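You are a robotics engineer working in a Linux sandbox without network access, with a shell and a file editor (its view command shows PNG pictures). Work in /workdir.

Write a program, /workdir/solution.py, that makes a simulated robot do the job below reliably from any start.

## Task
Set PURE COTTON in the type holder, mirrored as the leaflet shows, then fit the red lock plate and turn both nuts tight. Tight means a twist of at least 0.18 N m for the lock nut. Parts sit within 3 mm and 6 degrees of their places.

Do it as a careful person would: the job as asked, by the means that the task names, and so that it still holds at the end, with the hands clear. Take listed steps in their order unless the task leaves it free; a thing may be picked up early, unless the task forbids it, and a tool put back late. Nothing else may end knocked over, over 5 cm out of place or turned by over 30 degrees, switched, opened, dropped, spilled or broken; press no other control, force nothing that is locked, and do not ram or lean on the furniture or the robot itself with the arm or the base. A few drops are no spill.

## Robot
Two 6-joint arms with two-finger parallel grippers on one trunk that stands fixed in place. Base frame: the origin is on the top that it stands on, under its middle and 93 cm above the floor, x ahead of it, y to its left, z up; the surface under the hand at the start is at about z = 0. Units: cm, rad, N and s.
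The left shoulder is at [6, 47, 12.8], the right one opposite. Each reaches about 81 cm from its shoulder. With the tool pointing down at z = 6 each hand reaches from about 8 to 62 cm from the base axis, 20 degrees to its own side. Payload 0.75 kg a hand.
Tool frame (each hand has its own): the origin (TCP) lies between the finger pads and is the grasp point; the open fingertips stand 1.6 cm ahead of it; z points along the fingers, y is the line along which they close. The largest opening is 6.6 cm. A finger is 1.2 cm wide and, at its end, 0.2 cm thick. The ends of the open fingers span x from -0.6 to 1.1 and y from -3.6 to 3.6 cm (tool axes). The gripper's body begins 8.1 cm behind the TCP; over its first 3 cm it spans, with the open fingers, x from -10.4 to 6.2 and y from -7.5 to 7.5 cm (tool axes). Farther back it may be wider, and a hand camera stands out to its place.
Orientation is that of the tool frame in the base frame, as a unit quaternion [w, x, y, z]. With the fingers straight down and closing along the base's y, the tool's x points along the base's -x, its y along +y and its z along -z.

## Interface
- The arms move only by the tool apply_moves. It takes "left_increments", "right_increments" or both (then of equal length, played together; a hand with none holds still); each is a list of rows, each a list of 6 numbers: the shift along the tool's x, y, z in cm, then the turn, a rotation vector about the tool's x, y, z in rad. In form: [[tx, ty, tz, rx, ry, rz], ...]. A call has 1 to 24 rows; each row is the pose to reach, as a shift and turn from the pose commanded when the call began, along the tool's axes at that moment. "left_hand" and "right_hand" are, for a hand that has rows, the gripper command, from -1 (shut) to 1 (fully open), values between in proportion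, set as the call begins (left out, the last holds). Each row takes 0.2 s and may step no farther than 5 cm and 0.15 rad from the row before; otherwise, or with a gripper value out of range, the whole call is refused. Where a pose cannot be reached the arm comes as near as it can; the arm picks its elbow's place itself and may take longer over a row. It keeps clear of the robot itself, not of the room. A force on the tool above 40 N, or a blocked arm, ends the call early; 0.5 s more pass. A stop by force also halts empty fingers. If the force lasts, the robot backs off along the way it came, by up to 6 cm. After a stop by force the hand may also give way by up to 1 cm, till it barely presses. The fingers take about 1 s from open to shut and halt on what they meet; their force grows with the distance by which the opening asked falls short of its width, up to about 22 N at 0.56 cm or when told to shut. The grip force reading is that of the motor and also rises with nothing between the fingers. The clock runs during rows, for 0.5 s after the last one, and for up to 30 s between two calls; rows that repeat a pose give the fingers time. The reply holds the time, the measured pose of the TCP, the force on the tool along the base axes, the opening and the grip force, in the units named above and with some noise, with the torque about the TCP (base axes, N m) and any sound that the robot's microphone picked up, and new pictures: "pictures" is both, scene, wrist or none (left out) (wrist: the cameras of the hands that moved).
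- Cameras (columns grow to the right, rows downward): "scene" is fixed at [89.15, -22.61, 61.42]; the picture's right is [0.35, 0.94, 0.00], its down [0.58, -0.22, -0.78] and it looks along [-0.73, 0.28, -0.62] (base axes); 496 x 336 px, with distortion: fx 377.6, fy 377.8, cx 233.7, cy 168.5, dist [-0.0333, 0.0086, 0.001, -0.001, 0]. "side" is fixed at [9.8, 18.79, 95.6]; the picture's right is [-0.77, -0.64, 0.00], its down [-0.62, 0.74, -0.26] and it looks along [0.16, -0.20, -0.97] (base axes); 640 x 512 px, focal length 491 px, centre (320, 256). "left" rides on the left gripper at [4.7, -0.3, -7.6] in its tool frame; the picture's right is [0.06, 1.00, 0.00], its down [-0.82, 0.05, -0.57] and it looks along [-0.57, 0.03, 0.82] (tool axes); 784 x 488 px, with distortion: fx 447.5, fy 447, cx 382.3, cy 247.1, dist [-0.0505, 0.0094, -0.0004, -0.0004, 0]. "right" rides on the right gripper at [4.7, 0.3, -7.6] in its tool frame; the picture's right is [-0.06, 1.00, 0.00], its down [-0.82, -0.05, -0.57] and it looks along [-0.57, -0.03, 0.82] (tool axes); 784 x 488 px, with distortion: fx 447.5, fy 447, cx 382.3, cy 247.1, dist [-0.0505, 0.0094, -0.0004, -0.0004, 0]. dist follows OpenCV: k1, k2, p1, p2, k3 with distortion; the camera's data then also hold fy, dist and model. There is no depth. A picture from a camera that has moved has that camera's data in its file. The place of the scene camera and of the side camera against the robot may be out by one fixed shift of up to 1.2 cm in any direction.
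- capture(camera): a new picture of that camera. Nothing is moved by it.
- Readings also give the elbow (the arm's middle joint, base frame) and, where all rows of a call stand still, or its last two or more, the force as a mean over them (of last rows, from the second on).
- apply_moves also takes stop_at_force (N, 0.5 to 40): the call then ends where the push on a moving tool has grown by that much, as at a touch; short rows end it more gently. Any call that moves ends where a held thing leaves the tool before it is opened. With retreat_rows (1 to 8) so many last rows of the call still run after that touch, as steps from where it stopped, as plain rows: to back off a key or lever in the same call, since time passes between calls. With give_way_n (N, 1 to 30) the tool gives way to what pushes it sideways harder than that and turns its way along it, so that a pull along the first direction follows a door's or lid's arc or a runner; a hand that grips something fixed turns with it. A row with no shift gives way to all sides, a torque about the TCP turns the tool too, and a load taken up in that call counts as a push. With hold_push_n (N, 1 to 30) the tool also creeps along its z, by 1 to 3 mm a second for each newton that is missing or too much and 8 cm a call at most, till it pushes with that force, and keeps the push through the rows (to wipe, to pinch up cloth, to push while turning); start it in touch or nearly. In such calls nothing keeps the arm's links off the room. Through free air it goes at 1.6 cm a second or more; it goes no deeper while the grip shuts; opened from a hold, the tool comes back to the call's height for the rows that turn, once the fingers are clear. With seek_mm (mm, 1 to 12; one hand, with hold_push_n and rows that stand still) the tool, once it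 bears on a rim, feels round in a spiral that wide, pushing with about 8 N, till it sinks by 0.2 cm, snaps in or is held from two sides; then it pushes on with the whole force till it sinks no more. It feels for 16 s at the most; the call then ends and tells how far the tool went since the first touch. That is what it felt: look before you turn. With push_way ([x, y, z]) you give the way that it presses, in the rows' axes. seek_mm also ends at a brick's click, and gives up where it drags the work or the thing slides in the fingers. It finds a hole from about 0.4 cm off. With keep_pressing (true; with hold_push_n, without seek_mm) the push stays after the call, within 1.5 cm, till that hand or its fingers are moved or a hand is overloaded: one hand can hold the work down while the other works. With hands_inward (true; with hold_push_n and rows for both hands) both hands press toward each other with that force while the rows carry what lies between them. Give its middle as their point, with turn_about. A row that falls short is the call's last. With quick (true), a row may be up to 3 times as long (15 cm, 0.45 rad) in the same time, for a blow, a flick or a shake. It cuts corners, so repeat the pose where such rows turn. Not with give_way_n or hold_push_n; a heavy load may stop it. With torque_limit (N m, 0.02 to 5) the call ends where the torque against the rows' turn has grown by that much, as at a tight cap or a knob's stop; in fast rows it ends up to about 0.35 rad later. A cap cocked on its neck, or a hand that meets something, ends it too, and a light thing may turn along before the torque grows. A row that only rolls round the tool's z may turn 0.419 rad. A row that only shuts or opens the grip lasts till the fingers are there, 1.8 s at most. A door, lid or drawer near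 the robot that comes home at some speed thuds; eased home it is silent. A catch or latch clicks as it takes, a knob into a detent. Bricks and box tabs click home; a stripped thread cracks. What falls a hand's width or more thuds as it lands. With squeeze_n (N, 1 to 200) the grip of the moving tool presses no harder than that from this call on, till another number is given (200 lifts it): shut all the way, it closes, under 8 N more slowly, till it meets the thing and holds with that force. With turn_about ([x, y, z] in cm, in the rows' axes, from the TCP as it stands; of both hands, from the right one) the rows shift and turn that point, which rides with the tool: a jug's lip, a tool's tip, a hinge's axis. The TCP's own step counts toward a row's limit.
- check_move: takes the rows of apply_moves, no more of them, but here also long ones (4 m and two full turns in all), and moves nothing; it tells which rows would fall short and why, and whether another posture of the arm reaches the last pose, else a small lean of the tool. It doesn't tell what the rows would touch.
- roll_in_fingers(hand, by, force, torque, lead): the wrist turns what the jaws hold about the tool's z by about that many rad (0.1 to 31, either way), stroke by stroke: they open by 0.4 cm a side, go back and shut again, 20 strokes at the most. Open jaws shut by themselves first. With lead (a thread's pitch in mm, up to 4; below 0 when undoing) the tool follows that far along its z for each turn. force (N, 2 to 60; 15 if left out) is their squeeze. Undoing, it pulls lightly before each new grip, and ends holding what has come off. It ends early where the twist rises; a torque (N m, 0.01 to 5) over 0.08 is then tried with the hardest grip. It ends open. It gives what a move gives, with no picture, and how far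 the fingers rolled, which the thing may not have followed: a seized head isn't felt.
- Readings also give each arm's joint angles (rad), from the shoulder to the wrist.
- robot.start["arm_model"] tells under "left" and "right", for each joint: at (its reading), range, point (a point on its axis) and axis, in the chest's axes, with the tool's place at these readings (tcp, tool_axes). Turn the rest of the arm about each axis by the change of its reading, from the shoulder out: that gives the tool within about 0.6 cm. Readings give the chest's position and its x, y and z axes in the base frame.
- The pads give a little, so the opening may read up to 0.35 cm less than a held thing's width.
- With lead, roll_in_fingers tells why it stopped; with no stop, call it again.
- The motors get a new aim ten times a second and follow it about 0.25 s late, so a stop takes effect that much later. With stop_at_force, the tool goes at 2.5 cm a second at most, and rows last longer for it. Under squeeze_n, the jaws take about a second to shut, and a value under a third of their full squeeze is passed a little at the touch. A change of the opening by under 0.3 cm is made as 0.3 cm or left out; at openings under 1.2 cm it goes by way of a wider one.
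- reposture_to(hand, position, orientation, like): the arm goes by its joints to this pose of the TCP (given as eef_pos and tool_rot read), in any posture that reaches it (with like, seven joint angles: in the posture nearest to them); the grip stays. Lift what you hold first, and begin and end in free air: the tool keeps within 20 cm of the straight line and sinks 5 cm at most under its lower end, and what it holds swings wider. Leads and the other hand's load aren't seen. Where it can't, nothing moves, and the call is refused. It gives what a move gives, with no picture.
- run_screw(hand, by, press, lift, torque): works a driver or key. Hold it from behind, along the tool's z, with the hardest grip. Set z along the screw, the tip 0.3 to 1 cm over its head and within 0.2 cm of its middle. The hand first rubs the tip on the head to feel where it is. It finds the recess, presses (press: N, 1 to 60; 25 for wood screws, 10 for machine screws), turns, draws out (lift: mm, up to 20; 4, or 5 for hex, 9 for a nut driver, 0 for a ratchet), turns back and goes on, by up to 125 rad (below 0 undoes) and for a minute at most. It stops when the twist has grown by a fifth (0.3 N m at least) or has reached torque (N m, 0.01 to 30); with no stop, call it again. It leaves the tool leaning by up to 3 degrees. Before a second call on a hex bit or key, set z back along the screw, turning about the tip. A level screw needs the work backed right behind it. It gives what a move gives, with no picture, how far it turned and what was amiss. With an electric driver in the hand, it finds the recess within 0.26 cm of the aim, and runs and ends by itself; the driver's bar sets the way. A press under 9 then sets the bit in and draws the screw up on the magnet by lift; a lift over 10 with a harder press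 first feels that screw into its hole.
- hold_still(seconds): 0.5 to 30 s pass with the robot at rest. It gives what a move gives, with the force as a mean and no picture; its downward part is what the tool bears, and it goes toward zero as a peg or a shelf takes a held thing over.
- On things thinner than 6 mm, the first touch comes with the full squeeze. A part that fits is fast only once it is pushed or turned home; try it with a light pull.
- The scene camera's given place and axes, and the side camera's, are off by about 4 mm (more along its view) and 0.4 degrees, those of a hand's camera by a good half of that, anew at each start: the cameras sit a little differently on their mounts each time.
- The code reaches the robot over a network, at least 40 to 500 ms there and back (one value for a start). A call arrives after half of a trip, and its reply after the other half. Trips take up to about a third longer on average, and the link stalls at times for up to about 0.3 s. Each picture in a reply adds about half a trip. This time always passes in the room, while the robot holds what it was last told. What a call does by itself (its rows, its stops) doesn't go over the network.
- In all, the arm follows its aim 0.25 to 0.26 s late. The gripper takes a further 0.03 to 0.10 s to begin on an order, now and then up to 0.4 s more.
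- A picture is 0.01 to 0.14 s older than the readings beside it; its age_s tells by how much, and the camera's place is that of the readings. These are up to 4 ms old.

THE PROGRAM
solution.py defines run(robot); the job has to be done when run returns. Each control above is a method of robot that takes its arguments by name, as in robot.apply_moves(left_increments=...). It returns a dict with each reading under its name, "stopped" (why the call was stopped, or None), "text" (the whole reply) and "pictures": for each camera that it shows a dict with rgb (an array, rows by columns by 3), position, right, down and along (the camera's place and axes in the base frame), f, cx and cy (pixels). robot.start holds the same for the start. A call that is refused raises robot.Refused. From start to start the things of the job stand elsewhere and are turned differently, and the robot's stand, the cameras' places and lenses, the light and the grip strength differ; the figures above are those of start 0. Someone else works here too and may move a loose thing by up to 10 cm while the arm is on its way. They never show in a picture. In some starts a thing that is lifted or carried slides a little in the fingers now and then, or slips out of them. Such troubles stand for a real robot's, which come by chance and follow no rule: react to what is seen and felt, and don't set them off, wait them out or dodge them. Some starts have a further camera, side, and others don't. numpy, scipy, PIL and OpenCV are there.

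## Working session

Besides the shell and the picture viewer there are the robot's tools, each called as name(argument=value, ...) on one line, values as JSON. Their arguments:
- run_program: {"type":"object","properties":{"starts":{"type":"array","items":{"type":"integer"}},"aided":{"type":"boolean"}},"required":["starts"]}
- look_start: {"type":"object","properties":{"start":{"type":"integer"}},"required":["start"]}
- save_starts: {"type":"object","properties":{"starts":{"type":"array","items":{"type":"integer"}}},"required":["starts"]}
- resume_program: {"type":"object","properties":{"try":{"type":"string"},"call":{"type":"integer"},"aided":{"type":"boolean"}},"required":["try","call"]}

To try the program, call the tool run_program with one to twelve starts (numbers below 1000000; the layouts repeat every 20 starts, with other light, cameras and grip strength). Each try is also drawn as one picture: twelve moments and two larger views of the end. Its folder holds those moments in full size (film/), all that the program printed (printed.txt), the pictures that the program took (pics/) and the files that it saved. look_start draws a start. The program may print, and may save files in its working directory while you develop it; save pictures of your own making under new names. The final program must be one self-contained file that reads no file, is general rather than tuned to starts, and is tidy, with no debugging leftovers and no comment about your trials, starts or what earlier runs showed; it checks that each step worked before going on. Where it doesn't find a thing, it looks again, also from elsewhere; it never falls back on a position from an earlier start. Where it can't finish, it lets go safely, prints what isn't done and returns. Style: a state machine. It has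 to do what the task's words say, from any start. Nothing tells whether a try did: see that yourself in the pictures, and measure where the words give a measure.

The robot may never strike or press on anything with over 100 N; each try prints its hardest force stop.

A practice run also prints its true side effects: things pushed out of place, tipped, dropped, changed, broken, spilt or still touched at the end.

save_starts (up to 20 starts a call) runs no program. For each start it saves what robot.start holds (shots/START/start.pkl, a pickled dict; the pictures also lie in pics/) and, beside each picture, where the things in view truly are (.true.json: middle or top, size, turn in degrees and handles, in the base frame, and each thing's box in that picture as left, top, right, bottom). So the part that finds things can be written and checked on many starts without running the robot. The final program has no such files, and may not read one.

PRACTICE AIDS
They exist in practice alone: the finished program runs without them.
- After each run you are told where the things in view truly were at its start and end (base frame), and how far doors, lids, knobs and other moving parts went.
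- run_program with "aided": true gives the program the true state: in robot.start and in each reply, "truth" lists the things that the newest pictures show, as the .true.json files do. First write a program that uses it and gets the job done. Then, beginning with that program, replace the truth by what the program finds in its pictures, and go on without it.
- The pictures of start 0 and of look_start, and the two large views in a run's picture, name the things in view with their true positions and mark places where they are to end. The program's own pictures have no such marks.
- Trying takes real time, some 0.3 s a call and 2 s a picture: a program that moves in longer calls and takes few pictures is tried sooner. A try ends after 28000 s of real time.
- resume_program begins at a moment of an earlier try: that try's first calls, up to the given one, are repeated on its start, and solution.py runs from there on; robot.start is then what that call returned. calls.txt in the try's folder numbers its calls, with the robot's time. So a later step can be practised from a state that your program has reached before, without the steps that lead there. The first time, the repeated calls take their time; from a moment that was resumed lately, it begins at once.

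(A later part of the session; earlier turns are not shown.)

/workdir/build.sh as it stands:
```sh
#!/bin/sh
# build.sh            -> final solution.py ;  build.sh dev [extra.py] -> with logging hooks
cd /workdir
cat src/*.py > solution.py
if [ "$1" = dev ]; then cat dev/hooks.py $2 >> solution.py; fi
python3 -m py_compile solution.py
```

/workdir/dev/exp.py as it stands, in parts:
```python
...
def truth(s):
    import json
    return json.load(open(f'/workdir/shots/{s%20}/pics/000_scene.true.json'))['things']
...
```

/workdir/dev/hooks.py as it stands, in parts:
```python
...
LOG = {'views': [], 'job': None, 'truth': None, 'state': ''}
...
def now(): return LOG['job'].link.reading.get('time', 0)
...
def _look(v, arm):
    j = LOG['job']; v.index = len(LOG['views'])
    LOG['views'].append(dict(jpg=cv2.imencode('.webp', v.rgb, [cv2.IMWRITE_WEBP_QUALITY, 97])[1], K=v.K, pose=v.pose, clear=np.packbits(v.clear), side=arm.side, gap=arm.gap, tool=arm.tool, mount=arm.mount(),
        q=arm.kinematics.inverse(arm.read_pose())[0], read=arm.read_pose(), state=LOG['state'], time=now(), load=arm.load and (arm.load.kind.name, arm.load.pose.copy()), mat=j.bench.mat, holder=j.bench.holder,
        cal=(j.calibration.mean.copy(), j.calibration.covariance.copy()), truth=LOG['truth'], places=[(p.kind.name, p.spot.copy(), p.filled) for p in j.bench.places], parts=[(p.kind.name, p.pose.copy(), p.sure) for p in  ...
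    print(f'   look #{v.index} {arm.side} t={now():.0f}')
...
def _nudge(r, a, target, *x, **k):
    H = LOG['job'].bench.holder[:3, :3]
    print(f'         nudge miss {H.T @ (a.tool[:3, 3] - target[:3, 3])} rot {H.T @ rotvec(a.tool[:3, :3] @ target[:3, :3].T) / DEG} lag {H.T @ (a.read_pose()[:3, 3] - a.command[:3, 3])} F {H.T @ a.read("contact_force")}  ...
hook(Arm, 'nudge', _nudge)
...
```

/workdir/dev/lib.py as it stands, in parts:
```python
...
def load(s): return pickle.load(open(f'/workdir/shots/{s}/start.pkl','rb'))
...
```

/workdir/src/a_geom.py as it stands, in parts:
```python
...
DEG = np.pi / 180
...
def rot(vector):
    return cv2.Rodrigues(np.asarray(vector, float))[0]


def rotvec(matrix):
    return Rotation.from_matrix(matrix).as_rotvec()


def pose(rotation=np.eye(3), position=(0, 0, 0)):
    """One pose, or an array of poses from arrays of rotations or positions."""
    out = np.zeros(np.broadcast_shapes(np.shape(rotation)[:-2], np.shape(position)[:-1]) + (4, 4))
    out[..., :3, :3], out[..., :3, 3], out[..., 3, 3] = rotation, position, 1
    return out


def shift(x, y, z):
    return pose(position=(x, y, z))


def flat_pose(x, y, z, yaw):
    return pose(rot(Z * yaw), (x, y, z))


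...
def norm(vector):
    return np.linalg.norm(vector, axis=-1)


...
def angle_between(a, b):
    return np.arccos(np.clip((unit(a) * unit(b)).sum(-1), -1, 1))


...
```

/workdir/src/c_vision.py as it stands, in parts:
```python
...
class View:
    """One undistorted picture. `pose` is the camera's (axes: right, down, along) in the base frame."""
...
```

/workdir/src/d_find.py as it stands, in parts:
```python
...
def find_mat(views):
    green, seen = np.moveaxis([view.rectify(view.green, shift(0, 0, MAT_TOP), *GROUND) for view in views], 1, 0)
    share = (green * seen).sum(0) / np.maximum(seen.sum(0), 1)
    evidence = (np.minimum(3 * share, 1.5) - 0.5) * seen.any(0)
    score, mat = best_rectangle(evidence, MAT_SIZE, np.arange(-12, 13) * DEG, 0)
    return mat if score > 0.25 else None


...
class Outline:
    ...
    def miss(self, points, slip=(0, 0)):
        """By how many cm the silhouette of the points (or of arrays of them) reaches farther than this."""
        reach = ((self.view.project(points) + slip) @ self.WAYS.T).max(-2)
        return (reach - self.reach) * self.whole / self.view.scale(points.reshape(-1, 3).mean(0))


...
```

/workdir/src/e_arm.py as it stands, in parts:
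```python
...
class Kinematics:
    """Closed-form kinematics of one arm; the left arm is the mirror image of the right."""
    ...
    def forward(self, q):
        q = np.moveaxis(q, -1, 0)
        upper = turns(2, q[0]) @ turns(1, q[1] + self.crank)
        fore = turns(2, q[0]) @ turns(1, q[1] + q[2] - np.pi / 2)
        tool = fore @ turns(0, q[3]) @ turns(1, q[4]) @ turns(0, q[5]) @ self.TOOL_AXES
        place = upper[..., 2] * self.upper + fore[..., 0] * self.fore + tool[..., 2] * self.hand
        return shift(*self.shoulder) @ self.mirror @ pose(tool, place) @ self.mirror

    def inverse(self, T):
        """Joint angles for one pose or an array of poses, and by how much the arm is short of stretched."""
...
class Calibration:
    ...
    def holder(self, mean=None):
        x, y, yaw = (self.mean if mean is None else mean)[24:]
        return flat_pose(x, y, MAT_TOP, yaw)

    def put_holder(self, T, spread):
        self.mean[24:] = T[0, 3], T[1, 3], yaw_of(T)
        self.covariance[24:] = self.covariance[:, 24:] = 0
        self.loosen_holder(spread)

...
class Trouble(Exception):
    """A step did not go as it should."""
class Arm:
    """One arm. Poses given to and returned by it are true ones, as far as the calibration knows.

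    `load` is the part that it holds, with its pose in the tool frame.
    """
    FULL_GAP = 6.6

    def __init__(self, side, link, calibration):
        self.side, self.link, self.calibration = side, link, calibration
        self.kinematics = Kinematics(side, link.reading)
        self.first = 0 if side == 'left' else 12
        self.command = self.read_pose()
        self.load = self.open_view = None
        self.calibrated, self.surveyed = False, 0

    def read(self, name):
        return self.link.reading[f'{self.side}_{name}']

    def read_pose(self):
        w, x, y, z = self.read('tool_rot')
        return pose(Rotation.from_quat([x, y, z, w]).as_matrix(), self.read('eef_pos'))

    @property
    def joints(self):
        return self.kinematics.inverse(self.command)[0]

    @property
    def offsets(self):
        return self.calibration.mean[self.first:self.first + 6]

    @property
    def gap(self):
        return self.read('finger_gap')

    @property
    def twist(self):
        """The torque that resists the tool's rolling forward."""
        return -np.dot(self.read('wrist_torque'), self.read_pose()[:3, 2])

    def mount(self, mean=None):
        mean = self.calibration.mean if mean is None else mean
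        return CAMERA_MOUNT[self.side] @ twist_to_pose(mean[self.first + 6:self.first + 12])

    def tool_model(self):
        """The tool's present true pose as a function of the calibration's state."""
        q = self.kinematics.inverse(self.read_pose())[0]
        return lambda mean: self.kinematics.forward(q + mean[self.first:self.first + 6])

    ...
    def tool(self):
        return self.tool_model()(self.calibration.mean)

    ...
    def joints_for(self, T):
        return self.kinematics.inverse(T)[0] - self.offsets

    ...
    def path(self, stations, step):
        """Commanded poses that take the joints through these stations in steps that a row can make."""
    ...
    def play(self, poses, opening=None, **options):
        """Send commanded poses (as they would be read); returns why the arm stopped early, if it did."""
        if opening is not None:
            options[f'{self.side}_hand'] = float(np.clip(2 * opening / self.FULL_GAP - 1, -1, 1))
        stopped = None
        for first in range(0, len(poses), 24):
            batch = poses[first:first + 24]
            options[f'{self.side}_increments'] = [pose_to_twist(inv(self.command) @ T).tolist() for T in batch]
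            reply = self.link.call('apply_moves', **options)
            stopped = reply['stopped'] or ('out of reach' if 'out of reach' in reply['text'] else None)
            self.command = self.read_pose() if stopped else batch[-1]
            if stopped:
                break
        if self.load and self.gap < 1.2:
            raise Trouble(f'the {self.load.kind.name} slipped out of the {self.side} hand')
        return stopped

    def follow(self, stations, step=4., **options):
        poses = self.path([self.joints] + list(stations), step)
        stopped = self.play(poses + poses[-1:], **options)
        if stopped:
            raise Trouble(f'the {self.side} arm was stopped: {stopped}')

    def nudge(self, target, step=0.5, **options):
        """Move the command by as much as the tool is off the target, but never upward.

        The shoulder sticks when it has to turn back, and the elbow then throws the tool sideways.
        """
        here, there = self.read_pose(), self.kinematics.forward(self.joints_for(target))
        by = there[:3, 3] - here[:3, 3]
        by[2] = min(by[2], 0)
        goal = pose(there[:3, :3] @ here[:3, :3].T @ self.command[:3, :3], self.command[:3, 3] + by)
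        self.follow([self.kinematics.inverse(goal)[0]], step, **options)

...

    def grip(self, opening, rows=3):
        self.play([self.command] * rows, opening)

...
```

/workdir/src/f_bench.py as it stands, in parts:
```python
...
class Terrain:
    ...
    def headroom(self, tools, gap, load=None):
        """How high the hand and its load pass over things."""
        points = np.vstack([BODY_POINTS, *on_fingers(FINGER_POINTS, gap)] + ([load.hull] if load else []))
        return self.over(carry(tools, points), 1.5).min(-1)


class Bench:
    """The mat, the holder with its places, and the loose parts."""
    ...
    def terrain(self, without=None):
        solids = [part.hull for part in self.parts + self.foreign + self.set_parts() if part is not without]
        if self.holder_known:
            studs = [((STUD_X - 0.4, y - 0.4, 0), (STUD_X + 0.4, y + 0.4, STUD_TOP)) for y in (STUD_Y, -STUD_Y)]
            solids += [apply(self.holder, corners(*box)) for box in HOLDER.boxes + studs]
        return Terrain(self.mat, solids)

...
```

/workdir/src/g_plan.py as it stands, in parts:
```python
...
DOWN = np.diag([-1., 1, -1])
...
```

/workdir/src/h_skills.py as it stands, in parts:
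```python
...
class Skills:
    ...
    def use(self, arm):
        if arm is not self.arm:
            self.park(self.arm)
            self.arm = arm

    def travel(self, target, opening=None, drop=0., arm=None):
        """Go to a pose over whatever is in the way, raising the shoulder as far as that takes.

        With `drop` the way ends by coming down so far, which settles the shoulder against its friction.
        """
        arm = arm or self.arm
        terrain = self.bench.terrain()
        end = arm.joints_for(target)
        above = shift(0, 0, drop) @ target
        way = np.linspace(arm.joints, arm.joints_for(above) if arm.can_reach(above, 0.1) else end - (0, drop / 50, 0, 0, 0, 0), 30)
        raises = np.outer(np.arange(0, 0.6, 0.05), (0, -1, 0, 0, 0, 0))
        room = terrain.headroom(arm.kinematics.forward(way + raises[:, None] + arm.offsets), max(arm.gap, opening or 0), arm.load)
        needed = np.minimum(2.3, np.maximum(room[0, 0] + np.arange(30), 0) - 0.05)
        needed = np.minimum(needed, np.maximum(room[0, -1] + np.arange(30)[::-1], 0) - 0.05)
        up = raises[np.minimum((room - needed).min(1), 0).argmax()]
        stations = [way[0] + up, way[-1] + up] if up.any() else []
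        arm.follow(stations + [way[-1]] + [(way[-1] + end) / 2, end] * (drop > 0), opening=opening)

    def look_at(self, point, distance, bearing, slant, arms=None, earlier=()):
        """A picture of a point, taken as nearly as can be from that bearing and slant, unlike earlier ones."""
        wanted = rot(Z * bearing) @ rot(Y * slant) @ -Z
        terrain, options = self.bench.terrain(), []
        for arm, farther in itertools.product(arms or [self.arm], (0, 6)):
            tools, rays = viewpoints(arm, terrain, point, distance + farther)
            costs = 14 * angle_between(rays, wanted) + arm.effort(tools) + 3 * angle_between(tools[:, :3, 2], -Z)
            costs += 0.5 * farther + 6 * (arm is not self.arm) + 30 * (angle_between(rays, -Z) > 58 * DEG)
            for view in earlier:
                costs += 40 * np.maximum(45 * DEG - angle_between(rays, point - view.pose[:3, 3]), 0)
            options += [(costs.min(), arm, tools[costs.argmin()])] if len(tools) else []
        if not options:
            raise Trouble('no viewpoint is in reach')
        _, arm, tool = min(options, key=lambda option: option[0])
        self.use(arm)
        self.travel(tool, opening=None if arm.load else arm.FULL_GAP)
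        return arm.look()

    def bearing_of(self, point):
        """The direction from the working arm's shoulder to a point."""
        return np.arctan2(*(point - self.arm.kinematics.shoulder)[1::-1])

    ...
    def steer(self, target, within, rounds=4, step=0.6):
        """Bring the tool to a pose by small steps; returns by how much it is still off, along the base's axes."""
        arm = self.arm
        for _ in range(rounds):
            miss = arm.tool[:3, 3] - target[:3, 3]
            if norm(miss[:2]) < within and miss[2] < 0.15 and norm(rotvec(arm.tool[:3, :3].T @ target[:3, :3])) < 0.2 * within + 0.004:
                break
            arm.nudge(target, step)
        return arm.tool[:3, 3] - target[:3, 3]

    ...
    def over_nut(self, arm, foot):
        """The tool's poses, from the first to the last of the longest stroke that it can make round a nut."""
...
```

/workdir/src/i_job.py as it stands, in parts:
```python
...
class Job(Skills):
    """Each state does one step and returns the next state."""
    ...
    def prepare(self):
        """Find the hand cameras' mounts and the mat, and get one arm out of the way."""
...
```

```bash
cd /workdir && cat > dev/x2.py <<'E'
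def run(robot):
    LOG['cpu'] = 0; LOG['job'] = j = Job(robot); j.prepare()
    rng = np.random.default_rng(1); out = []
    H = np.array([2., 15, 7, 2.5, 4.5, 2.5]) / 1000
    def rq(a): return a.kinematics.inverse(a.read_pose())[0]
    def new(a, target, centre, H, hold=1):
        here, there = rq(a), a.joints_for(target)
        a.sag = np.clip(a.sag, here - a.joints - H, here - a.joints + H)
        lead = H * np.clip((there - here) / 0.003, -1, 1) - a.sag
        poses = a.path([a.joints, here + lead], 4) + a.path([here + lead, there + lead], 0.5)
        poses += [poses[-1]] * hold + [a.kinematics.forward(there - a.sag)] * centre
        a.play(poses)
        a.sag = a.sag + 0.8 * (rq(a) - there)
    def old(a, target):
        here, there = a.read_pose(), a.kinematics.forward(a.joints_for(target))
        by = there[:3, 3] - here[:3, 3]; by[2] = min(by[2], 0)
        goal = pose(there[:3, :3] @ here[:3, :3].T @ a.command[:3, :3], a.command[:3, 3] + by)
        a.follow([a.kinematics.inverse(goal)[0]], 0.5)
    variants = {'old': old, 'centre': lambda a, t: new(a, t, 1, H), 'edge': lambda a, t: new(a, t, 0, H)}
    for a, spots in ((j.arms[0], [(30, -8), (42, -5), (24, -20)]), (j.arms[1], [(34, 5), (24, 8)])):
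        j.use(a); a.sag = np.array([0, 6, 0, 0, 0, 0]) / 1000
        for xy in spots:
            for name, f in variants.items():
                T = pose(rot(Z * (j.bearing_of(np.r_[xy, 0]) + 0.3)) @ DOWN @ rot(Y * 0.1), (*xy, 8))
                j.travel(shift(*rng.uniform(-5, 5, 2), 9) @ T); j.travel(shift(0, 0, 3) @ T, drop=2)
                line = []
                for z, lateral in ((1, .3), (1, 0), (.3, .1), (.3, 0), (.3, 0), (-.5, 0), (-1, .3), (-1, 0), (-.6, 0), (-.6, 0)):
                    T = shift(*rng.uniform(-1, 1, 2) * lateral, 0) @ T; G = shift(0, 0, z) @ T
                    f(a, G); m = a.tool[:3, 3] - G[:3, 3]; line.append(m)
                    out.append((a.side, xy, name, z, m, rq(a) - a.joints_for(G), rq(a) - a.joints, a.sag.copy()))
                f(a, shift(0, 0, -1) @ G); p0 = a.tool[:3, 3]
                a.play([a.command @ pose(rot(Z * r)) for r in np.linspace(0, 1.6, 7)[1:]]); a.play([a.command @ pose(rot(Z * r)) for r in np.linspace(0, -1.6, 6)[1:]]); a.play([a.command] * 8)
                line = np.array(line)
                print(a.side, xy, name.ljust(7), 'xy', np.round(norm(line[:, :2]) * 100).astype(int), 'z', np.round(line[:, 2] * 100).astype(int), 'drift', a.tool[:3, 3] - p0, 'sag', np.round(a.sag * 1000), 't', now())
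    pickle.dump(out, open('out.pkl', 'wb'))
E
./build.sh dev dev/x2.py
```

```text
(no output)
```

run_program(starts=[2])

```text
start 2: the program ran to its end; ended at 380 s after 242 calls; force stops 0; side effects: none; picture: runs/018_start2/film.png
truly, at the start (base frame, cm): type holder middle [21.8, 0.4, 2.7], turned 98.0 degrees; diamond type middle [38.2, -7.9, 2.3], turned -51.0 degrees; letter e type middle [31.1, -14.8, 2.3], turned 51.0 degrees; letter r type middle [41.2, -2.2, 2.3], turned 49.0 degrees; letter u type middle [24.7, -13.8, 2.3], turned -61.0 degrees; letter p type middle [49.2, -3.9, 2.3], turned 126.0 degrees; diamond type middle [48.5, -17.4, 2.3], turned -128.0 degrees; letter n type middle [45.5, 0.2, 2.3], turned 80.0 degrees; letter o type middle [46.9, 15.2, 2.3], turned 38.0 degrees; letter t type middle [52.1, -9.2, 2.3], turned 162.0 degrees; letter t type middle [34.1, -7.8, 2.3], turned -54.0 degrees; letter o type middle [22.0, -18.1, 2.3], turned 58.0 degrees; letter c type middle [30.7, 18.2, 2.3], turned -70.0 degrees; lock plate middle [36.1, 6.5, 1.6], turned -94.0 degrees; lock nut middle [39.8, 19.2, 1.8], turned 119.0 degrees; lock nut middle [49.4, 21.2, 1.8], turned 128.0 degrees
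truly, at the end (base frame, cm): type holder middle [21.8, 0.4, 2.7], turned 98.0 degrees; diamond type middle [38.2, -7.9, 2.3], turned -51.0 degrees; letter e type middle [31.1, -14.8, 2.3], turned 51.0 degrees; letter r type middle [41.2, -2.2, 2.3], turned 49.0 degrees; letter u type middle [24.7, -13.8, 2.3], turned -61.0 degrees; letter p type middle [49.2, -3.9, 2.3], turned 126.0 degrees; diamond type middle [48.5, -17.4, 2.3], turned -128.0 degrees; letter n type middle [45.5, 0.2, 2.3], turned 80.0 degrees; letter o type middle [46.9, 15.2, 2.3], turned 38.0 degrees; letter t type middle [52.1, -9.2, 2.3], turned 162.0 degrees; letter t type middle [34.1, -7.8, 2.3], turned -54.0 degrees; letter o type middle [22.0, -18.1, 2.3], turned 58.0 degrees; letter c type middle [30.7, 18.2, 2.3], turned -70.0 degrees; lock plate middle [36.1, 6.5, 1.6], turned -94.0 degrees; lock nut middle [39.8, 19.2, 1.8], turned 119.0 degrees; lock nut middle [49.4, 21.2, 1.8], turned 128.0 degrees
right (30, -8) old     xy [20  7  8  3 15 13 20  2  4  7] z [  5 -18  41  13  15  88  15 -12 -55 -57] drift [-0.03 -0.18 -0.31] sag [0. 6. 0. 0. 0. 0.] t 26.8
right (30, -8) centre  xy [10  6 13  6 12  9  7 10  4 16] z [ 13 -13  17  17   6   1   4   7 -21   6] drift [0.01 0.   0.04] sag [ 1.  3.  2. -6. -3.  1.] t 53.5
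right (30, -8) edge    xy [10 10  3 13  3 10 10 12  5 10] z [ -6  -5  15   2  -1  -5  12  -9 -32 -13] drift [-0.08 -0.04 -0.22] sag [ 0. 12. -6. -7.  5.  5.] t 77.8
right (42, -5) old     xy [ 9  6  2  1  0  8 15  7  8  9] z [ -84 -151  -77  -75  -73   12   36  -32  -70  -68] drift [-0.07 -0.   -0.17] sag [ 0. 12. -6. -7.  5.  5.] t 99.9
right (42, -5) centre  xy [14 11  5  4  5 12  9  2  7  8] z [ -41 -103   22  -19   32   22  112    3   15  -55] drift [ 0.1  -0.07  0.09] sag [  2.  18. -11.  -2.   5.   3.] t 127.4
right (42, -5) edge    xy [20  4  4  3  4  5  7 13 21  7] z [-76  23  -5 -21  32   9 -22   4  71  -5] drift [-0.03 -0.15 -0.36] sag [  1.  16. -10.  -1.   2.   2.] t 152.5
right (24, -20) old     xy [ 7  7  8  5  9 14 16  3  7 12] z [ 62  -4   1  -4 -17  15  -2  -7 -53 -55] drift [ 0.02 -0.16 -0.21] sag [  1.  16. -10.  -1.   2.   2.] t 175.5
right (24, -20) centre  xy [24 15  9  5  1  7 16 10  4  7] z [-19 -13  -5  -6  -3  18  -1  -2 -11  -4] drift [-0.01  0.01  0.03] sag [ 1. -1.  3. -6. -2.  3.] t 202.7
right (24, -20) edge    xy [ 8  7 13 14  9  7  6  4  7 14] z [-10  -9   3   3   0  -7   3   2  -8   4] drift [-0.05 -0.09 -0.18] sag [ 1.  4.  0. -2. -2.  3.] t 227.4
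left (34, 5) old     xy [ 4  6  3  6 11  5 12  2  4  5] z [ 51  10  29   7   6  22  -4 -13 -56 -58] drift [ 0.07  0.05 -0.31] sag [0. 6. 0. 0. 0. 0.] t 254.4
left (34, 5) centre  xy [ 2  8  6  6  5  4  5  3  5 10] z [-10 -24   7   7  -8  25 -21 -17 -26 -21] drift [-0.01  0.04 -0.12] sag [ 0. 11. -4.  1.  2. -4.] t 281.6
left (34, 5) edge    xy [ 9  1  8  4  3 11  6  5  6  4] z [ -4   8 -23 -23 -24  17  15  14   5  13] drift [-0.05  0.07 -0.42] sag [ 1.  3.  0. -0. -0.  2.] t 306.4
left (24, 8) old     xy [10  3  5  3  3  4  9 11  9  9] z [-18 -18  13   9   8  71  56  -1 -58 -60] drift [ 0.04  0.02 -0.1 ] sag [ 1.  3.  0. -0. -0.  2.] t 328.8
left (24, 8) centre  xy [7 5 6 7 3 3 7 7 5 8] z [ -4 -25   7   6   7  -4   6   6 -29 -16] drift [0.01 0.02 0.02] sag [-0.  2.  3. -1. -3.  3.] t 355.5
left (24, 8) edge    xy [ 6  3  1  4  7  1 10  1  8  8] z [  0 -10  15  -2   9  -3   1 -13 -32   8] drift [-0.04  0.   -0.3 ] sag [ 1.  2.  4. -4. -2. -2.] t 380.4
```

```bash
cd /workdir && python3 - <<'E'
import pickle,numpy as np
np.set_printoptions(formatter={'float':lambda x:'%5.0f'%x},linewidth=200)
for side,xy,name,z,m,qm,e,sag in pickle.load(open('runs/018_start2/out.pkl','rb')):
    if xy in((42,-5),(34,5)) and name!='old' or xy==(42,-5): print(side[0],name[:4],'%4.1f'%z,m*100,'miss',qm[[0,1,2,4]]*1000,'e',e[[0,1,2,4]]*1000,'sag',sag[[0,1,2,4]]*1000)
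E
```

```text
r old  1.0 [   -6    -7   -84] miss [    0    13     5    -2] e [    2    34   -22    11] sag [    0    12    -6     5]
r old  1.0 [   -5    -3  -151] miss [    1    11    30   -26] e [    2    51   -31    18] sag [    0    12    -6     5]
r old  0.3 [   -1     2   -77] miss [    0    -7    39   -34] e [    3    47   -26    15] sag [    0    12    -6     5]
r old  0.3 [   -0     1   -75] miss [   -0    -7    38   -33] e [    3    45   -23    12] sag [    0    12    -6     5]
r old  0.3 [   -0    -0   -73] miss [   -0    -7    39   -33] e [    3    42   -18     8] sag [    0    12    -6     5]
r old -0.5 [   -4    -7    12] miss [    0    -5     6    -0] e [    3    37   -12     8] sag [    0    12    -6     5]
r old -1.0 [    6    14    36] miss [    1     4   -20    10] e [    4    42   -34    20] sag [    0    12    -6     5]
r old -1.0 [    3    -6   -32] miss [   -2     1     9    -8] e [    2    43   -25    12] sag [    0    12    -6     5]
r old -0.6 [    4    -7   -70] miss [   -2    -0    24   -22] e [    0    44   -27    15] sag [    0    12    -6     5]
r old -0.6 [    4    -8   -68] miss [   -2    -1    25   -22] e [   -2    45   -29    18] sag [    0    12    -6     5]
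r cent  1.0 [    1    14   -41] miss [    1    17   -19     7] e [   -0    29   -26    13] sag [   -1    26   -22    11]
r cent  1.0 [  -10    -1  -103] miss [    1     9    18   -15] e [   -0    34    -4    -4] sag [   -0    33    -8    -1]
r cent  0.3 [   -3    -4    22] miss [    1     2   -11    12] e [    0    35   -19    12] sag [    0    34   -16     9]
r cent  0.3 [   -2    -3   -19] miss [    0    -2    10    -8] e [    1    32    -6     2] sag [    1    33    -8     3]
r cent  0.3 [   -5    -2    32] miss [    0    -2    -7     9] e [    1    30   -15    12] sag [    1    31   -13    10]
r cent -0.5 [    7    10    22] miss [   -0    -2    -3    -2] e [    1    28   -16     8] sag [    1    29   -16     8]
r cent -1.0 [    1     9   112] miss [    1   -14   -12    11] e [    1    15   -28    20] sag [    1    18   -25    17]
r cent -1.0 [   -2    -1     3] miss [    1    -6    10    -7] e [    2    12   -15    10] sag [    2    13   -17    12]
r cent -0.6 [    4     6    15] miss [    1     1    -7     3] e [    3    14   -25    15] sag [    2    14   -23    14]
r cent -0.6 [   -7    -5   -55] miss [    0     3    13   -10] e [    2    17   -10     5] sag [    2    16   -13     7]
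r edge  1.0 [   15   -14   -76] miss [   -4    13     1    -3] e [   -4    44   -17     6] sag [   -1    26   -10     3]
r edge  1.0 [   -4     0    23] miss [    0     3   -13    12] e [   -4    46   -20    11] sag [   -2    31   -21    13]
r edge  0.3 [   -3     3    -5] miss [    0     0     1    -1] e [   -2    47   -26    16] sag [   -2    32   -19    11]
r edge  0.3 [    0     3   -21] miss [   -0     1     5    -6] e [   -1    33   -11     4] sag [   -2    33   -16     7]
r edge  0.3 [   -4     2    32] miss [    0     1   -12    12] e [   -1    39   -21    14] sag [   -1    33   -25    16]
r edge -0.5 [    3     4     9] miss [    1    -1    -2    -1] e [   -0    47   -34    20] sag [   -1    33   -27    16]
r edge -1.0 [   -7    -1   -22] miss [    1    -3    12    -9] e [    1    45   -22    11] sag [    0    30   -17     8]
r edge -1.0 [  -11    -6     4] miss [    0    -5     9    -2] e [    1    12    -1     2] sag [    0    26   -10     7]
r edge -0.6 [   18    10    71] miss [    0    -3   -18     9] e [    1     8   -19    11] sag [    1    24   -23    14]
r edge -0.6 [   -3     7    -5] miss [    1    -4     8    -9] e [    1     4   -21    10] sag [    1    20   -16     7]
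l cent  1.0 [    1    -2   -10] miss [   -1     2     0    -1] e [    0     8    -7     4] sag [    1     8    -7     4]
l cent  1.0 [   -4     6   -24] miss [   -1     3     4    -1] e [   -1    10    -3     2] sag [   -0    10    -4     3]
l cent  0.3 [    6     2     7] miss [   -1    -1    -1     0] e [   -1     9    -5     3] sag [   -1     9    -5     3]
l cent  0.3 [    5     3     7] miss [    0    -0    -2     2] e [   -1     8    -7     5] sag [   -1     9    -6     4]
l cent  0.3 [   -4     4    -8] miss [   -0    -2     7    -5] e [   -1     6     1    -1] sag [   -1     7    -1    -0]
l cent -0.5 [    0    -4    25] miss [   -0    -4    -2     2] e [   -1     3    -3     2] sag [   -1     4    -3     2]
l cent -1.0 [   -5    -0   -21] miss [    1     3     2    -2] e [    0     7    -1    -0] sag [   -0     6    -1     0]
l cent -1.0 [   -3    -1   -17] miss [    1     4    -0    -0] e [    1    10    -1    -0] sag [    1     9    -1    -0]
l cent -0.6 [   -3    -4   -26] miss [    1     7    -2     0] e [    2    16    -4     0] sag [    1    14    -3     0]
l cent -0.6 [   -5     9   -21] miss [   -0     1     5    -2] e [    1    16     2    -1] sag [    1    15     1    -1]
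l edge  1.0 [    5     7    -4] miss [   -1    -1     3    -2] e [   -3   -11    -8     4] sag [   -1     4    -2     0]
l edge  1.0 [    0     1     8] miss [    1    -1    -1     2] e [   -1    -1     4    -1] sag [   -0     3    -2     2]
l edge  0.3 [   -7    -2   -23] miss [    2     5    -1     2] e [    3    -7   -10     8] sag [    1     7    -3     3]
l edge  0.3 [   -3    -3   -23] miss [   -0     6    -3     2] e [    2    28    -9     7] sag [    1    12    -6     4]
l edge  0.3 [    3     2   -24] miss [   -2     3     2    -3] e [   -1    32    -9     3] sag [   -0    16    -4     2]
l edge -0.5 [   11     1    17] miss [   -0    -1    -4     3] e [   -2     4   -15    10] sag [   -0    16    -7     4]
l edge -1.0 [   -4     5    15] miss [   -1    -6     5    -2] e [   -3    -5   -10     8] sag [   -1    12    -4     4]
l edge -1.0 [   -1     5    14] miss [    1    -6     5    -2] e [   -2   -10     8    -1] sag [   -1     6    -0     2]
l edge -0.6 [    4    -5     5] miss [    1    -3     3    -6] e [    0    -9    10    -8] sag [   -0     3     3    -3]
l edge -0.6 [   -4    -2    13] miss [    1    -1    -2     4] e [    1   -11     7    -5] sag [    0     2     1    -1]
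```

```bash
cd /workdir/dev && cat > t36.py <<'E'
from exp import *
M=pickle.load(open('/workdir/runs/016_start10/moves.pkl','rb'))
print([k for k in load(10)])
print(M[5]['raw'],M[5]['q'])
E
python3 t36.py; head -30 ../runs/018_start2/calls.txt | cut -c1-250
```

```text
['stopped', 'text', 'time', 'left_eef_pos', 'left_tool_rot', 'left_contact_force', 'left_wrist_torque', 'left_finger_gap', 'left_grip_force', 'left_joint angles', 'left_elbow', 'right_eef_pos', 'right_tool_rot', 'right_contact_force', 'right_wrist_torque', 'right_finger_gap', 'right_grip_force', 'right_joint angles', 'right_elbow', 'chest position', 'chest axes', 'pictures', 'arm_model']
[1.265, 0.351, 0.0, 1.564, -0.288, 1.19, 1.138] [ 1.26  0.35  1.56 -0.29  1.19  1.14]
1 3.6 s apply_moves
2 6.5 s apply_moves
3 8.2 s apply_moves
4 9.7 s apply_moves
5 10.7 s apply_moves
6 12.0 s apply_moves
7 13.0 s apply_moves
8 14.1 s apply_moves
9 15.3 s apply_moves
10 16.8 s apply_moves
11 17.9 s apply_moves
12 18.9 s apply_moves
13 20.0 s apply_moves
14 21.1 s apply_moves
15 22.9 s apply_moves
16 24.6 s apply_moves
17 26.8 s apply_moves
18 28.6 s apply_moves
19 30.3 s apply_moves
20 32.1 s apply_moves
21 33.6 s apply_moves
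22 35.2 s apply_moves
23 36.7 s apply_moves
24 38.2 s apply_moves
25 39.8 s apply_moves
26 41.5 s apply_moves
27 43.0 s apply_moves
28 44.4 s apply_moves
29 45.9 s apply_moves
30 47.7 s apply_moves
```

```bash
cd /workdir/dev && cat > t36.py <<'E'
from exp import *
M=pickle.load(open('/workdir/runs/016_start10/moves.pkl','rb'))
np.set_printoptions(formatter={'float':lambda x:'%6.1f'%x})
st=load(10); K={s:Kinematics(s,st) for s in ('left','right')}
for side in K:
    D=np.array([np.r_[(m['q']-np.array(m['raw'])[[0,1,3,4,5,6]])*1000, m['q'][2]-K[side].crank] for m in M if m['side']==side])
    for lo,hi in((0,.5),(.5,.8),(.8,1.2),(1.2,3)):
        g=(D[:,6]>lo)&(D[:,6]<=hi)
        if g.sum(): print(side,lo,hi,g.sum(),D[g,:6].mean(0),D[g,:6].std(0))
    print(st['arm_model'][side])
E
python3 t36.py
```

```text
left 0 0.5 11 [   0.0    0.2   -0.8    0.3   -0.1    0.8] [   0.8    1.4    2.6    1.5    2.3    1.5]
left 0.5 0.8 47 [  -0.1    0.1   -0.5   -0.0    0.1    0.9] [   0.7    1.2    2.2    0.9    2.1    1.0]
left 0.8 1.2 60 [   0.1    0.2   -0.7    0.1    0.4    1.0] [   0.7    0.8    1.5    1.2    1.6    1.2]
left 1.2 3 48 [   0.0   -0.1   -0.2    0.3   -0.4    0.6] [   0.9    0.7    1.2    1.3    1.5    1.6]
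{'at': [0.9252, 0.40265, 0.0, 1.02782, -0.00017, 1.72631, 0.92293], 'range': [[-3.05433, 3.05433], [-1.81514, 1.22173], [0.0, 0.0], [0.03491, 3.10669], [-3.05433, 3.05433], [-1.8326, 2.19911], [-3.05433, 3.05433]], 'point': [[6.0, 47.0, -4.8], [6.0, 47.0, 0.0], [6.0, 47.0, 0.0], [16.37, 33.24, 25.27], [28.29, 17.42, 28.07], [34.24, 9.51, 29.47], [34.15, 9.64, 18.99]], 'axis': [[0.0, 0.0, -1.0], [0.7987, 0.6017, 0.0], [0.0, 0.0, 0.0], [0.7987, 0.6017, 0.0], [-0.5958, 0.7909, -0.1398], [0.7987, 0.6018, 0.0002], [0.009, -0.0123, 0.9999]], 'slides': [False, False, False, False, False, False, False], 'tcp': [34.07, 9.76, 9.49], 'tool_axes': [[-1.0, 0.0013, 0.0082], [0.0014, 0.9999, 0.0123], [-0.0082, 0.0123, -0.9999]]}
right 0 0.5 8 [  -0.0    0.3    0.5    0.7    0.5   -0.1] [   0.6    2.0    3.9    1.0    2.9    0.7]
right 0.5 0.8 56 [  -0.1   -0.4    0.6    0.3   -0.2    0.8] [   0.6    1.1    2.0    1.1    1.7    1.1]
right 0.8 1.2 87 [  -0.4   -0.3    0.5    0.2   -0.1    0.4] [   0.7    1.2    1.9    1.2    1.9    1.2]
right 1.2 3 574 [  -0.3   -0.0    0.3    0.3    0.1    0.5] [   0.7    0.8    1.0    1.3    1.3    1.3]
{'at': [0.87127, 0.10542, 0.0, 1.29119, -0.00297, 1.75667, 0.87109], 'range': [[-3.05433, 3.05433], [-1.81514, 1.22173], [0.0, 0.0], [0.03491, 3.10669], [-3.05433, 3.05433], [-1.8326, 2.19911], [-3.05433, 3.05433]], 'point': [[6.0, -47.0, -4.8], [6.0, -47.0, 0.0], [6.0, -47.0, 0.0], [11.84, -40.05, 29.21], [24.52, -24.98, 32.68], [30.87, -17.45, 34.41], [30.81, -17.56, 23.94]], 'axis': [[0.0, 0.0, 1.0], [-0.7652, 0.6438, 0.0], [0.0, 0.0, 0.0], [-0.7652, 0.6438, 0.0], [0.6341, 0.7536, 0.1734], [-0.7648, 0.6442, -0.003], [-0.0052, -0.0107, -0.9999]], 'slides': [False, False, False, False, False, False, False], 'tcp': [30.77, -17.66, 14.44], 'tool_axes': [[-1.0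, 0.001, 0.0043], [0.001, 0.9999, -0.0107], [-0.0044, -0.0107, -0.9999]]}
```

```bash
cd /workdir && cp -r src backups/src2 && python3 - <<'E'
import re
p='src/e_arm.py'; s=open(p).read()
def sub(a,b):
    global s
    assert s.count(a)==1,(s.count(a),a); s=s.replace(a,b)
sub("""    `load` is the part that it holds, with its pose in the tool frame.
""","""    `load` is the part that it holds, with its pose in the tool frame. `sag` is how far the joints would
    rest from their commands if they had no friction.
""")
sub("""        self.command = self.read_pose()
        self.load = self.open_view = None
""","""        self.command, self.sag = self.kinematics.forward(self.angles), np.zeros(6)
        self.load = self.open_view = None
""")
sub("""    def read_pose(self):
        w, x, y, z = self.read('tool_rot')
        return pose(Rotation.from_quat([x, y, z, w]).as_matrix(), self.read('eef_pos'))

    @property
    def joints(self):
        return self.kinematics.inverse(self.command)[0]
""","""    @property
    def angles(self):
        \"\"\"The joints as they are read.\"\"\"
        return np.array(self.read('joint angles'))[Kinematics.JOINTS]

    @property
    def joints(self):
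        \"\"\"The joints as they are commanded.\"\"\"
        return self.kinematics.inverse(self.command)[0]

    @property
    def friction(self):
        \"\"\"How far friction lets each joint trail its command; the shoulder's grows with the reach.\"\"\"
        return np.array([2, 0.37 * norm((self.command[:3, 3] - self.kinematics.shoulder)[:2]), 7, 2.5, 4.5, 2.5]) / 1000
""")
sub("self.read_pose()[:3, 2])","self.command[:3, 2])")
sub("q = self.kinematics.inverse(self.read_pose())[0]\n        return lambda","q = self.angles\n        return lambda")
sub("self.command = self.read_pose() if stopped else batch[-1]","self.command = self.kinematics.forward(self.angles) if stopped else batch[-1]")
a=s.index("    def follow("); b=s.index("    def grip(")
s=s[:a]+'''    def move(self, poses, **options):
        stopped = self.play(poses, **options)
        if stopped:
            raise Trouble(f'the {self.side} arm was stopped: {stopped}')

    def follow(self, stations, **options):
        """Take the joints through these stations. The shoulder comes down last, so that the tool does not end low."""
        above = stations[-1] - (0, 2.3 * self.friction[1] + 0.025, 0, 0, 0, 0)
        above[1] = min(above[1], stations[-2][1]) if len(stations) > 1 else above[1]
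        poses = self.path([self.joints, *stations[:-1], above], 4.) + self.path([above, stations[-1]], 2.5)
        self.move(poses + poses[-1:], **options)
        self.sag[1] = self.angles[1] - self.joints[1] + self.friction[1]

    def nudge(self, target, step=0.5, **options):
        """Go to a pose nearby.

        Each joint's command first leaps ahead by what friction will take up. In the end it comes back
        to where the joint is not strained, so that this does not creep on.
        """
        here, there, friction = self.angles, self.joints_for(target), self.friction
        self.sag = np.clip(self.sag, here - self.joints - friction, here - self.joints + friction)
        lead = friction * np.clip((there - here) / 0.003, -1, 1) - self.sag
        poses = self.path([self.joints, here + lead], 4.) + self.path([here + lead, there + lead], step)
        self.move(poses + [poses[-1], self.kinematics.forward(there - self.sag)], **options)
        self.sag += 0.7 * (self.angles - there)

    def lift(self, by):
        self.nudge(shift(*by) @ self.tool, 1.5)

    def roll(self, by, rate, **options):
        """Turn the last joint alone, at `rate` a row."""
        shares = np.linspace(0, 1, int(np.ceil(abs(by) / rate)) + 1)[1:]
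        return self.play([self.command @ pose(rot(Z * by * share)) for share in [*shares, 1, 1]], **options)

'''+s[b:]
open(p,'w').write(s)

p='src/h_skills.py'; s=open(p).read()
a=s.index("    def travel("); b=s.index("    def look_at(")
s=s[:a]+'''    def travel(self, target, opening=None, arm=None):
        """Go to a pose over whatever is in the way, raising the shoulder as far as that takes."""
        arm = arm or self.arm
        way = np.linspace(arm.angles, arm.joints_for(target), 30)
        raises = np.outer(np.arange(0, 0.6, 0.05), (0, -1, 0, 0, 0, 0))
        tools = arm.kinematics.forward(way + raises[:, None] + arm.offsets)
        room = self.bench.terrain().headroom(tools, max(arm.gap, opening or 0), arm.load)
        needed = np.minimum(2.3, np.maximum(room[0, 0] + np.arange(30), 0) - 0.05)
        needed = np.minimum(needed, np.maximum(room[0, -1] + np.arange(30)[::-1], 0) - 0.05)
        up = raises[np.minimum((room - needed).min(1), 0).argmax()]
        arm.follow(way[0], way[-1], -up[1], opening=opening)

'''+s[b:]
sub("""            if norm(miss[:2]) < within and miss[2] < 0.15 and norm(rotvec(arm.tool[:3, :3].T @ target[:3, :3])) < 0.2 * within + 0.004:
                break
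            arm.nudge(target, step)
""","""            level = abs(miss[2]) < max(within, 0.2)
            if level and norm(miss[:2]) < within and norm(rotvec(arm.tool[:3, :3].T @ target[:3, :3])) < 0.2 * within + 0.01:
                break
            arm.nudge(shift(0, 0, miss[2] * level) @ target, step)
""")
open(p,'w').write(s)
p='src/e_arm.py'; s=open(p).read()
a=s.index("    def follow("); b=s.index("    def nudge(")
s=s[:a]+'''    def follow(self, start, end, up, **options):
        """Take the joints from start to end with the shoulder raised by `up`.

        The shoulder comes down last, so that friction leaves the tool a little high and never low.
        """
        shoulder, trail = np.eye(6)[1], self.friction[1] + self.sag[1]
        first, last = start - shoulder * (up + trail), end - shoulder * max(up + trail, 0.075)
        poses = self.path([self.joints, first, last], 4.) + self.path([last, end], 2.5)
        self.move(poses + poses[-1:], **options)
        self.sag[1] = self.angles[1] - end[1] + self.friction[1]

'''+s[b:]
open(p,'w').write(s)
p='src/i_job.py'; s=open(p).read()
s=s.replace(", drop=2)",")")
open(p,'w').write(s)
p='dev/hooks.py'; s=open(p).read()
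s=s.replace("arm.kinematics.inverse(arm.read_pose())[0], read=arm.read_pose(),","arm.angles,").replace("a.kinematics.inverse(a.read_pose())[0]","a.angles")
s=s.replace(""" lag {H.T @ (a.read_pose()[:3, 3] - a.command[:3, 3])} F""",""" sag {np.round(a.sag[[1, 2, 4]] * 1000)} F""")
open(p,'w').write(s)
E
grep -n "read_pose\|drop" src/*.py dev/hooks.py
cd dev; cat > t37.py <<'E'
from exp import *
class R: pass
for s in range(20):
    r=R(); r.start=load(s); j=Job(r); T=truth(s); h=[t for t in T if 'holder' in t['name']][0]
    mat=find_mat([View(p) for p in r.start['pictures'].values()]); j.bench=Bench(mat,j.calibration); j.calibration.put_holder(flat_pose(*h['centre'][:2],0,h['yaw']*DEG),.1); j.bench.holder_known=True
    out=[]
    for p in j.bench.places[-2:]:
        foot=(j.bench.holder@p.spot)[:3,3]+Z*.5
        for a in j.arms:
            c,t=j.over_nut(a,foot); out.append('-' if t is None else f'{a.side[0]} lean {angle_between(t[0][:3,2],-Z)/DEG:.0f} n{len(t)} r{norm((foot-a.kinematics.shoulder)[:2]):.0f}')
    print(s,h['centre'][:2],h['yaw'],out)
E
python3 t37.py
```

```text
0 [26.1, -6.6] 83.0 ['r lean 0 n27 r51', 'l lean 0 n16 r50', 'r lean 0 n27 r53', 'l lean 0 n17 r52']
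1 [34.0, 0.6] -90.0 ['r lean 0 n27 r51', '-', 'r lean 0 n27 r48', 'l lean 3 n17 r59']
2 [21.8, 0.4] 98.0 ['r lean 0 n27 r55', 'l lean 0 n15 r42', 'r lean 0 n27 r58', 'l lean 0 n17 r43']
3 [32.8, 5.9] -176.0 ['r lean 0 n27 r53', 'l lean 0 n17 r49', 'r lean 3 n27 r58', 'l lean 0 n17 r43']
4 [34.0, 0.6] -90.0 ['r lean 0 n27 r51', '-', 'r lean 0 n27 r48', 'l lean 3 n17 r59']
5 [29.0, -4.4] -90.0 ['r lean 0 n27 r44', '-', 'r lean 0 n27 r41', '-']
6 [39.1, -6.1] -96.0 ['r lean 0 n27 r48', '-', 'r lean 0 n27 r45', '-']
7 [29.0, -4.4] -90.0 ['r lean 0 n27 r44', '-', 'r lean 0 n27 r41', '-']
8 [29.0, -4.4] -90.0 ['r lean 0 n27 r44', '-', 'r lean 0 n27 r41', '-']
9 [34.0, 0.6] -90.0 ['r lean 0 n27 r51', '-', 'r lean 0 n27 r48', 'l lean 3 n17 r59']
10 [29.0, -4.4] -90.0 ['r lean 0 n27 r44', '-', 'r lean 0 n27 r41', '-']
11 [27.4, -0.4] -76.0 ['r lean 0 n27 r48', 'l lean 6 n17 r60', 'r lean 0 n27 r44', 'l lean 3 n16 r59']
12 [34.0, 0.6] -90.0 ['r lean 0 n27 r51', '-', 'r lean 0 n27 r48', 'l lean 3 n17 r59']
13 [25.7, -2.6] -32.0 ['r lean 0 n27 r51', 'l lean 0 n17 r58', 'r lean 0 n27 r45', 'l lean 9 n17 r61']
14 [27.4, -3.6] -26.0 ['r lean 0 n27 r52', 'l lean 3 n18 r59', 'r lean 0 n27 r46', '-']
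15 [27.6, -5.3] -88.0 ['r lean 0 n27 r42', '-', 'r lean 0 n27 r39', '-']
16 [34.0, 0.6] -90.0 ['r lean 0 n27 r51', '-', 'r lean 0 n27 r48', 'l lean 3 n17 r59']
17 [23.5, -1.5] -99.0 ['r lean 0 n27 r42', 'l lean 3 n16 r59', 'r lean 0 n27 r41', 'l lean 0 n15 r57']
18 [35.9, -2.3] 85.0 ['r lean 3 n27 r59', 'l lean 0 n18 r50', 'r lean 9 n27 r61', 'l lean 0 n19 r54']
19 [29.0, -4.4] -90.0 ['r lean 0 n27 r44', '-', 'r lean 0 n27 r41', '-']
```

```bash
cd /workdir && grep -n "reach_nut" runs/016_start10/printed.txt | head; awk '/^reach_nut/{f=1} f' runs/016_start10/printed.txt | grep -v nudge | cut -c1-170 | head -90
```

```text
652:reach_nut t=802 cpu=44 right
869:reach_nut t=1071 cpu=59 right
1034:reach_nut t=1262 cpu=70 right
1146:reach_nut t=1385 cpu=79 right
1205:reach_nut t=1468 cpu=83 right
1245:reach_nut t=1515 cpu=86 right
1306:reach_nut t=1580 cpu=90 right
1309:reach_nut: the holder is not where it was
1316:reach_nut t=1591 cpu=93 right
reach_nut t=802 cpu=44 right
   look #124 right t=811
      holder 0.81 off [ 0.08  0.   -0.04  0.12 -0.29 -0.62] at [29.4  -3.42] -90.6 true [29.0, -3.8] -90.0
      place lock nut 0.80 n82 off [-0.01  0.02  0.51  1.11  0.4  -0.  ]
run_nut_down t=815 cpu=45 right
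         roll -0.00 -> None q5 -2.60 twist -0.05 gap 4.77 z 5.16 t=816
   look #125 right t=816
      holder 0.69 off [ 0.07  0.06  0.09  0.09 -0.61 -0.62] at [29.46 -3.5 ] -91.2 true [29.0, -3.8] -90.0
      place lock nut 0.80 n82 off [-0.04  0.05  0.48  1.11  0.13  0.  ]
         shut gap 2.37 gf 28.2
         roll 5.20 -> None q5 2.60 twist 0.01 gap 2.37 z 4.89 t=829
run_nut_down t=831 cpu=46 right
         roll -5.20 -> None q5 -2.60 twist -0.06 gap 4.77 z 4.84 t=834
   look #126 right t=834
      holder 0.69 off [ 0.19 -0.08  0.16  0.41 -0.49 -0.62] at [29.38 -3.69] -91.8 true [28.9, -4.0] -91.0
      place lock nut 0.78 n82 off [-0.05  0.01  0.36  0.7  -0.34  0.01]
         shut gap 2.37 gf 28.2
      reply: ['stopped in row 15 (right hand): the torque grew by the amount asked; the commanded pose is now the measured one']
         roll 5.20 -> stopped in row 15 (right hand): the torque grew by the amount asked; the commanded pose is now the measured one q5 1.11 twist -0.02 gap 2.37 z 4.81 
tighten_nut t=850 cpu=46 right
         roll -0.40 -> None q5 0.71 twist -0.07 gap 4.77 z 4.81 t=851
   look #127 right t=851
      holder 0.84 off [ 0.13 -0.17  0.11 -0.02  0.09  0.54] at [29.2  -3.82] -91.3 true [28.7, -4.3] -91.0
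      place lock nut 0.73 n81 off [-0.01 -0.09  0.65  0.32  0.36 -0.01]
         shut gap 2.31 gf 28.0
         roll 0.41 -> None q5 1.13 twist 0.13 gap 2.31 z 4.82 t=858
         roll -0.28 -> None q5 0.86 twist 0.01 gap 4.83 z 4.82 t=861
   look #128 right t=861
      holder 0.83 off [-0.02 -0.03  0.11 -0.01  0.11  0.15] at [29.17 -3.8 ] -91.1 true [28.7, -4.3] -91.0
      place lock nut 0.72 n82 off [ 0.01 -0.14  0.68 -0.07 -0.38 -0.  ]
         shut gap 2.39 gf 28.3
         roll 0.41 -> None q5 1.27 twist 0.07 gap 2.39 z 5.00 t=868
         roll -0.27 -> None q5 1.01 twist 0.00 gap 4.79 z 5.01 t=871
   look #129 right t=871
      holder 0.81 off [ 0.01  0.03  0.1   0.08 -0.02 -0.1 ] at [29.2  -3.81] -91.2 true [28.7, -4.3] -91.0
      place lock nut 0.70 n82 off [-0.03 -0.04  0.58 -1.87  0.89  0.01]
         shut gap 2.33 gf 27.8
         roll 0.41 -> None q5 1.42 twist 0.08 gap 2.33 z 5.00 t=875
         roll -0.71 -> None q5 0.71 twist -0.03 gap 4.83 z 4.98 t=878
   look #130 right t=878
      holder 0.85 off [ 0.   -0.    0.1  -0.23  0.07 -0.01] at [29.2  -3.81] -91.2 true [28.7, -4.3] -91.0
      place lock nut 0.65 n81 off [-0.01 -0.03  0.55 -0.06  0.52 -0.  ]
         shut gap 2.37 gf 28.2
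         roll 0.41 -> None q5 1.12 twist 0.03 gap 2.37 z 4.83 t=885
         roll -0.27 -> None q5 0.86 twist -0.07 gap 4.77 z 4.82 t=888
   look #131 right t=888
      holder 0.82 off [-0.   -0.02  0.1  -0.22 -0.02  0.05] at [29.17 -3.81] -91.2 true [28.7, -4.3] -91.0
      place lock nut 0.74 n82 off [-0.01  0.    0.48 -1.26 -0.46 -0.  ]
         shut gap 2.35 gf 27.8
         roll 0.41 -> None q5 1.27 twist 0.06 gap 2.35 z 4.82 t=892
         roll -0.26 -> None q5 1.01 twist -0.12 gap 4.85 z 4.82 t=895
   look #132 right t=895
      holder 0.81 off [ 0.01  0.    0.1   0.24  0.07 -0.06] at [29.18 -3.82] -91.3 true [28.7, -4.3] -91.0
      place lock nut 0.75 n81 off [-0.02 -0.09  0.62  0.44 -0.12 -0.01]
         shut gap 2.35 gf 27.9
         roll 0.41 -> None q5 1.42 twist 0.02 gap 2.35 z 4.82 t=898
tighten_nut t=900 cpu=49 right
         roll -0.40 -> None q5 1.02 twist 0.02 gap 4.77 z 4.82 t=901
   look #133 right t=901
      holder 0.77 off [ 0.01 -0.01  0.1  -0.11 -0.01  0.16] at [29.16 -3.83] -91.1 true [28.7, -4.3] -91.0
      place lock nut 0.75 n82 off [-0.04 -0.04  0.51 -1.31  1.1  -0.01]
         shut gap 2.33 gf 27.9
         roll 0.41 -> None q5 1.43 twist 0.04 gap 2.33 z 5.01 t=909
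run_nut_down t=910 cpu=50 right
         roll -4.03 -> None q5 -2.60 twist -0.03 gap 4.83 z 5.02 t=913
   look #134 right t=913
      holder 0.78 off [ 0.06 -0.13  0.05 -0.42 -0.12 -0.11] at [29.03 -3.89] -91.2 true [28.7, -4.3] -91.0
      place lock nut 0.85 n82 off [-0.01 -0.03  0.35  1.17 -0.01  0.  ]
         shut gap 2.35 gf 29.2
      reply: ['stopped in row 16 (right hand): the torque grew by the amount asked; the commanded pose is now the measured one']
         roll 5.20 -> stopped in row 16 (right hand): the torque grew by the amount asked; the commanded pose is now the measured one q5 1.22 twist -0.03 gap 2.35 z 4.82 
tighten_nut t=928 cpu=50 right
         roll -0.40 -> None q5 0.82 twist -0.03 gap 4.75 z 4.84 t=929
   look #135 right t=929
      holder 0.64 off [ 0.38  0.09 -0.05  0.33 -0.8  -0.65] at [29.12 -4.27] -91.9 true [28.4, -4.7] -93.0
      place lock nut 0.55 n81 off [ 0.   -0.15  0.29  0.93  0.35  0.  ]
         shut gap 2.37 gf 28.5
         roll 0.41 -> None q5 1.24 twist -0.01 gap 2.37 z 4.82 t=936
run_nut_down t=937 cpu=51 right
         roll -3.84 -> None q5 -2.60 twist -0.05 gap 4.79 z 4.85 t=940
   look #136 right t=940
      holder 0.70 off [ 0.16 -0.25  0.11  0.12 -0.17 -1.71] at [28.87 -4.42] -93.6 true [28.4, -4.7] -93.0
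      place lock nut 0.77 n81 off [-0.03  0.04  0.28  1.17  0.16  0.  ]
         shut gap 2.35 gf 28.1
      reply: ['stopped in row 19 (right hand): the torque grew by the amount asked; the commanded pose is now the measured one']
         roll 5.20 -> stopped in row 19 (right hand): the torque grew by the amount asked; the commanded pose is now the measured one q5 2.19 twist -0.07 gap 2.33 z 4.86 
tighten_nut t=956 cpu=51 right
         roll -0.49 -> None q5 1.70 twist -0.03 gap 4.83 z 4.86 t=958
   look #137 right t=958
      holder 0.67 off [ 0.45 -0.18  0.07 -0.25 -0.06 -0.39] at [28.66 -4.87] -94.0 true [28.1, -5.3] -94.0
```

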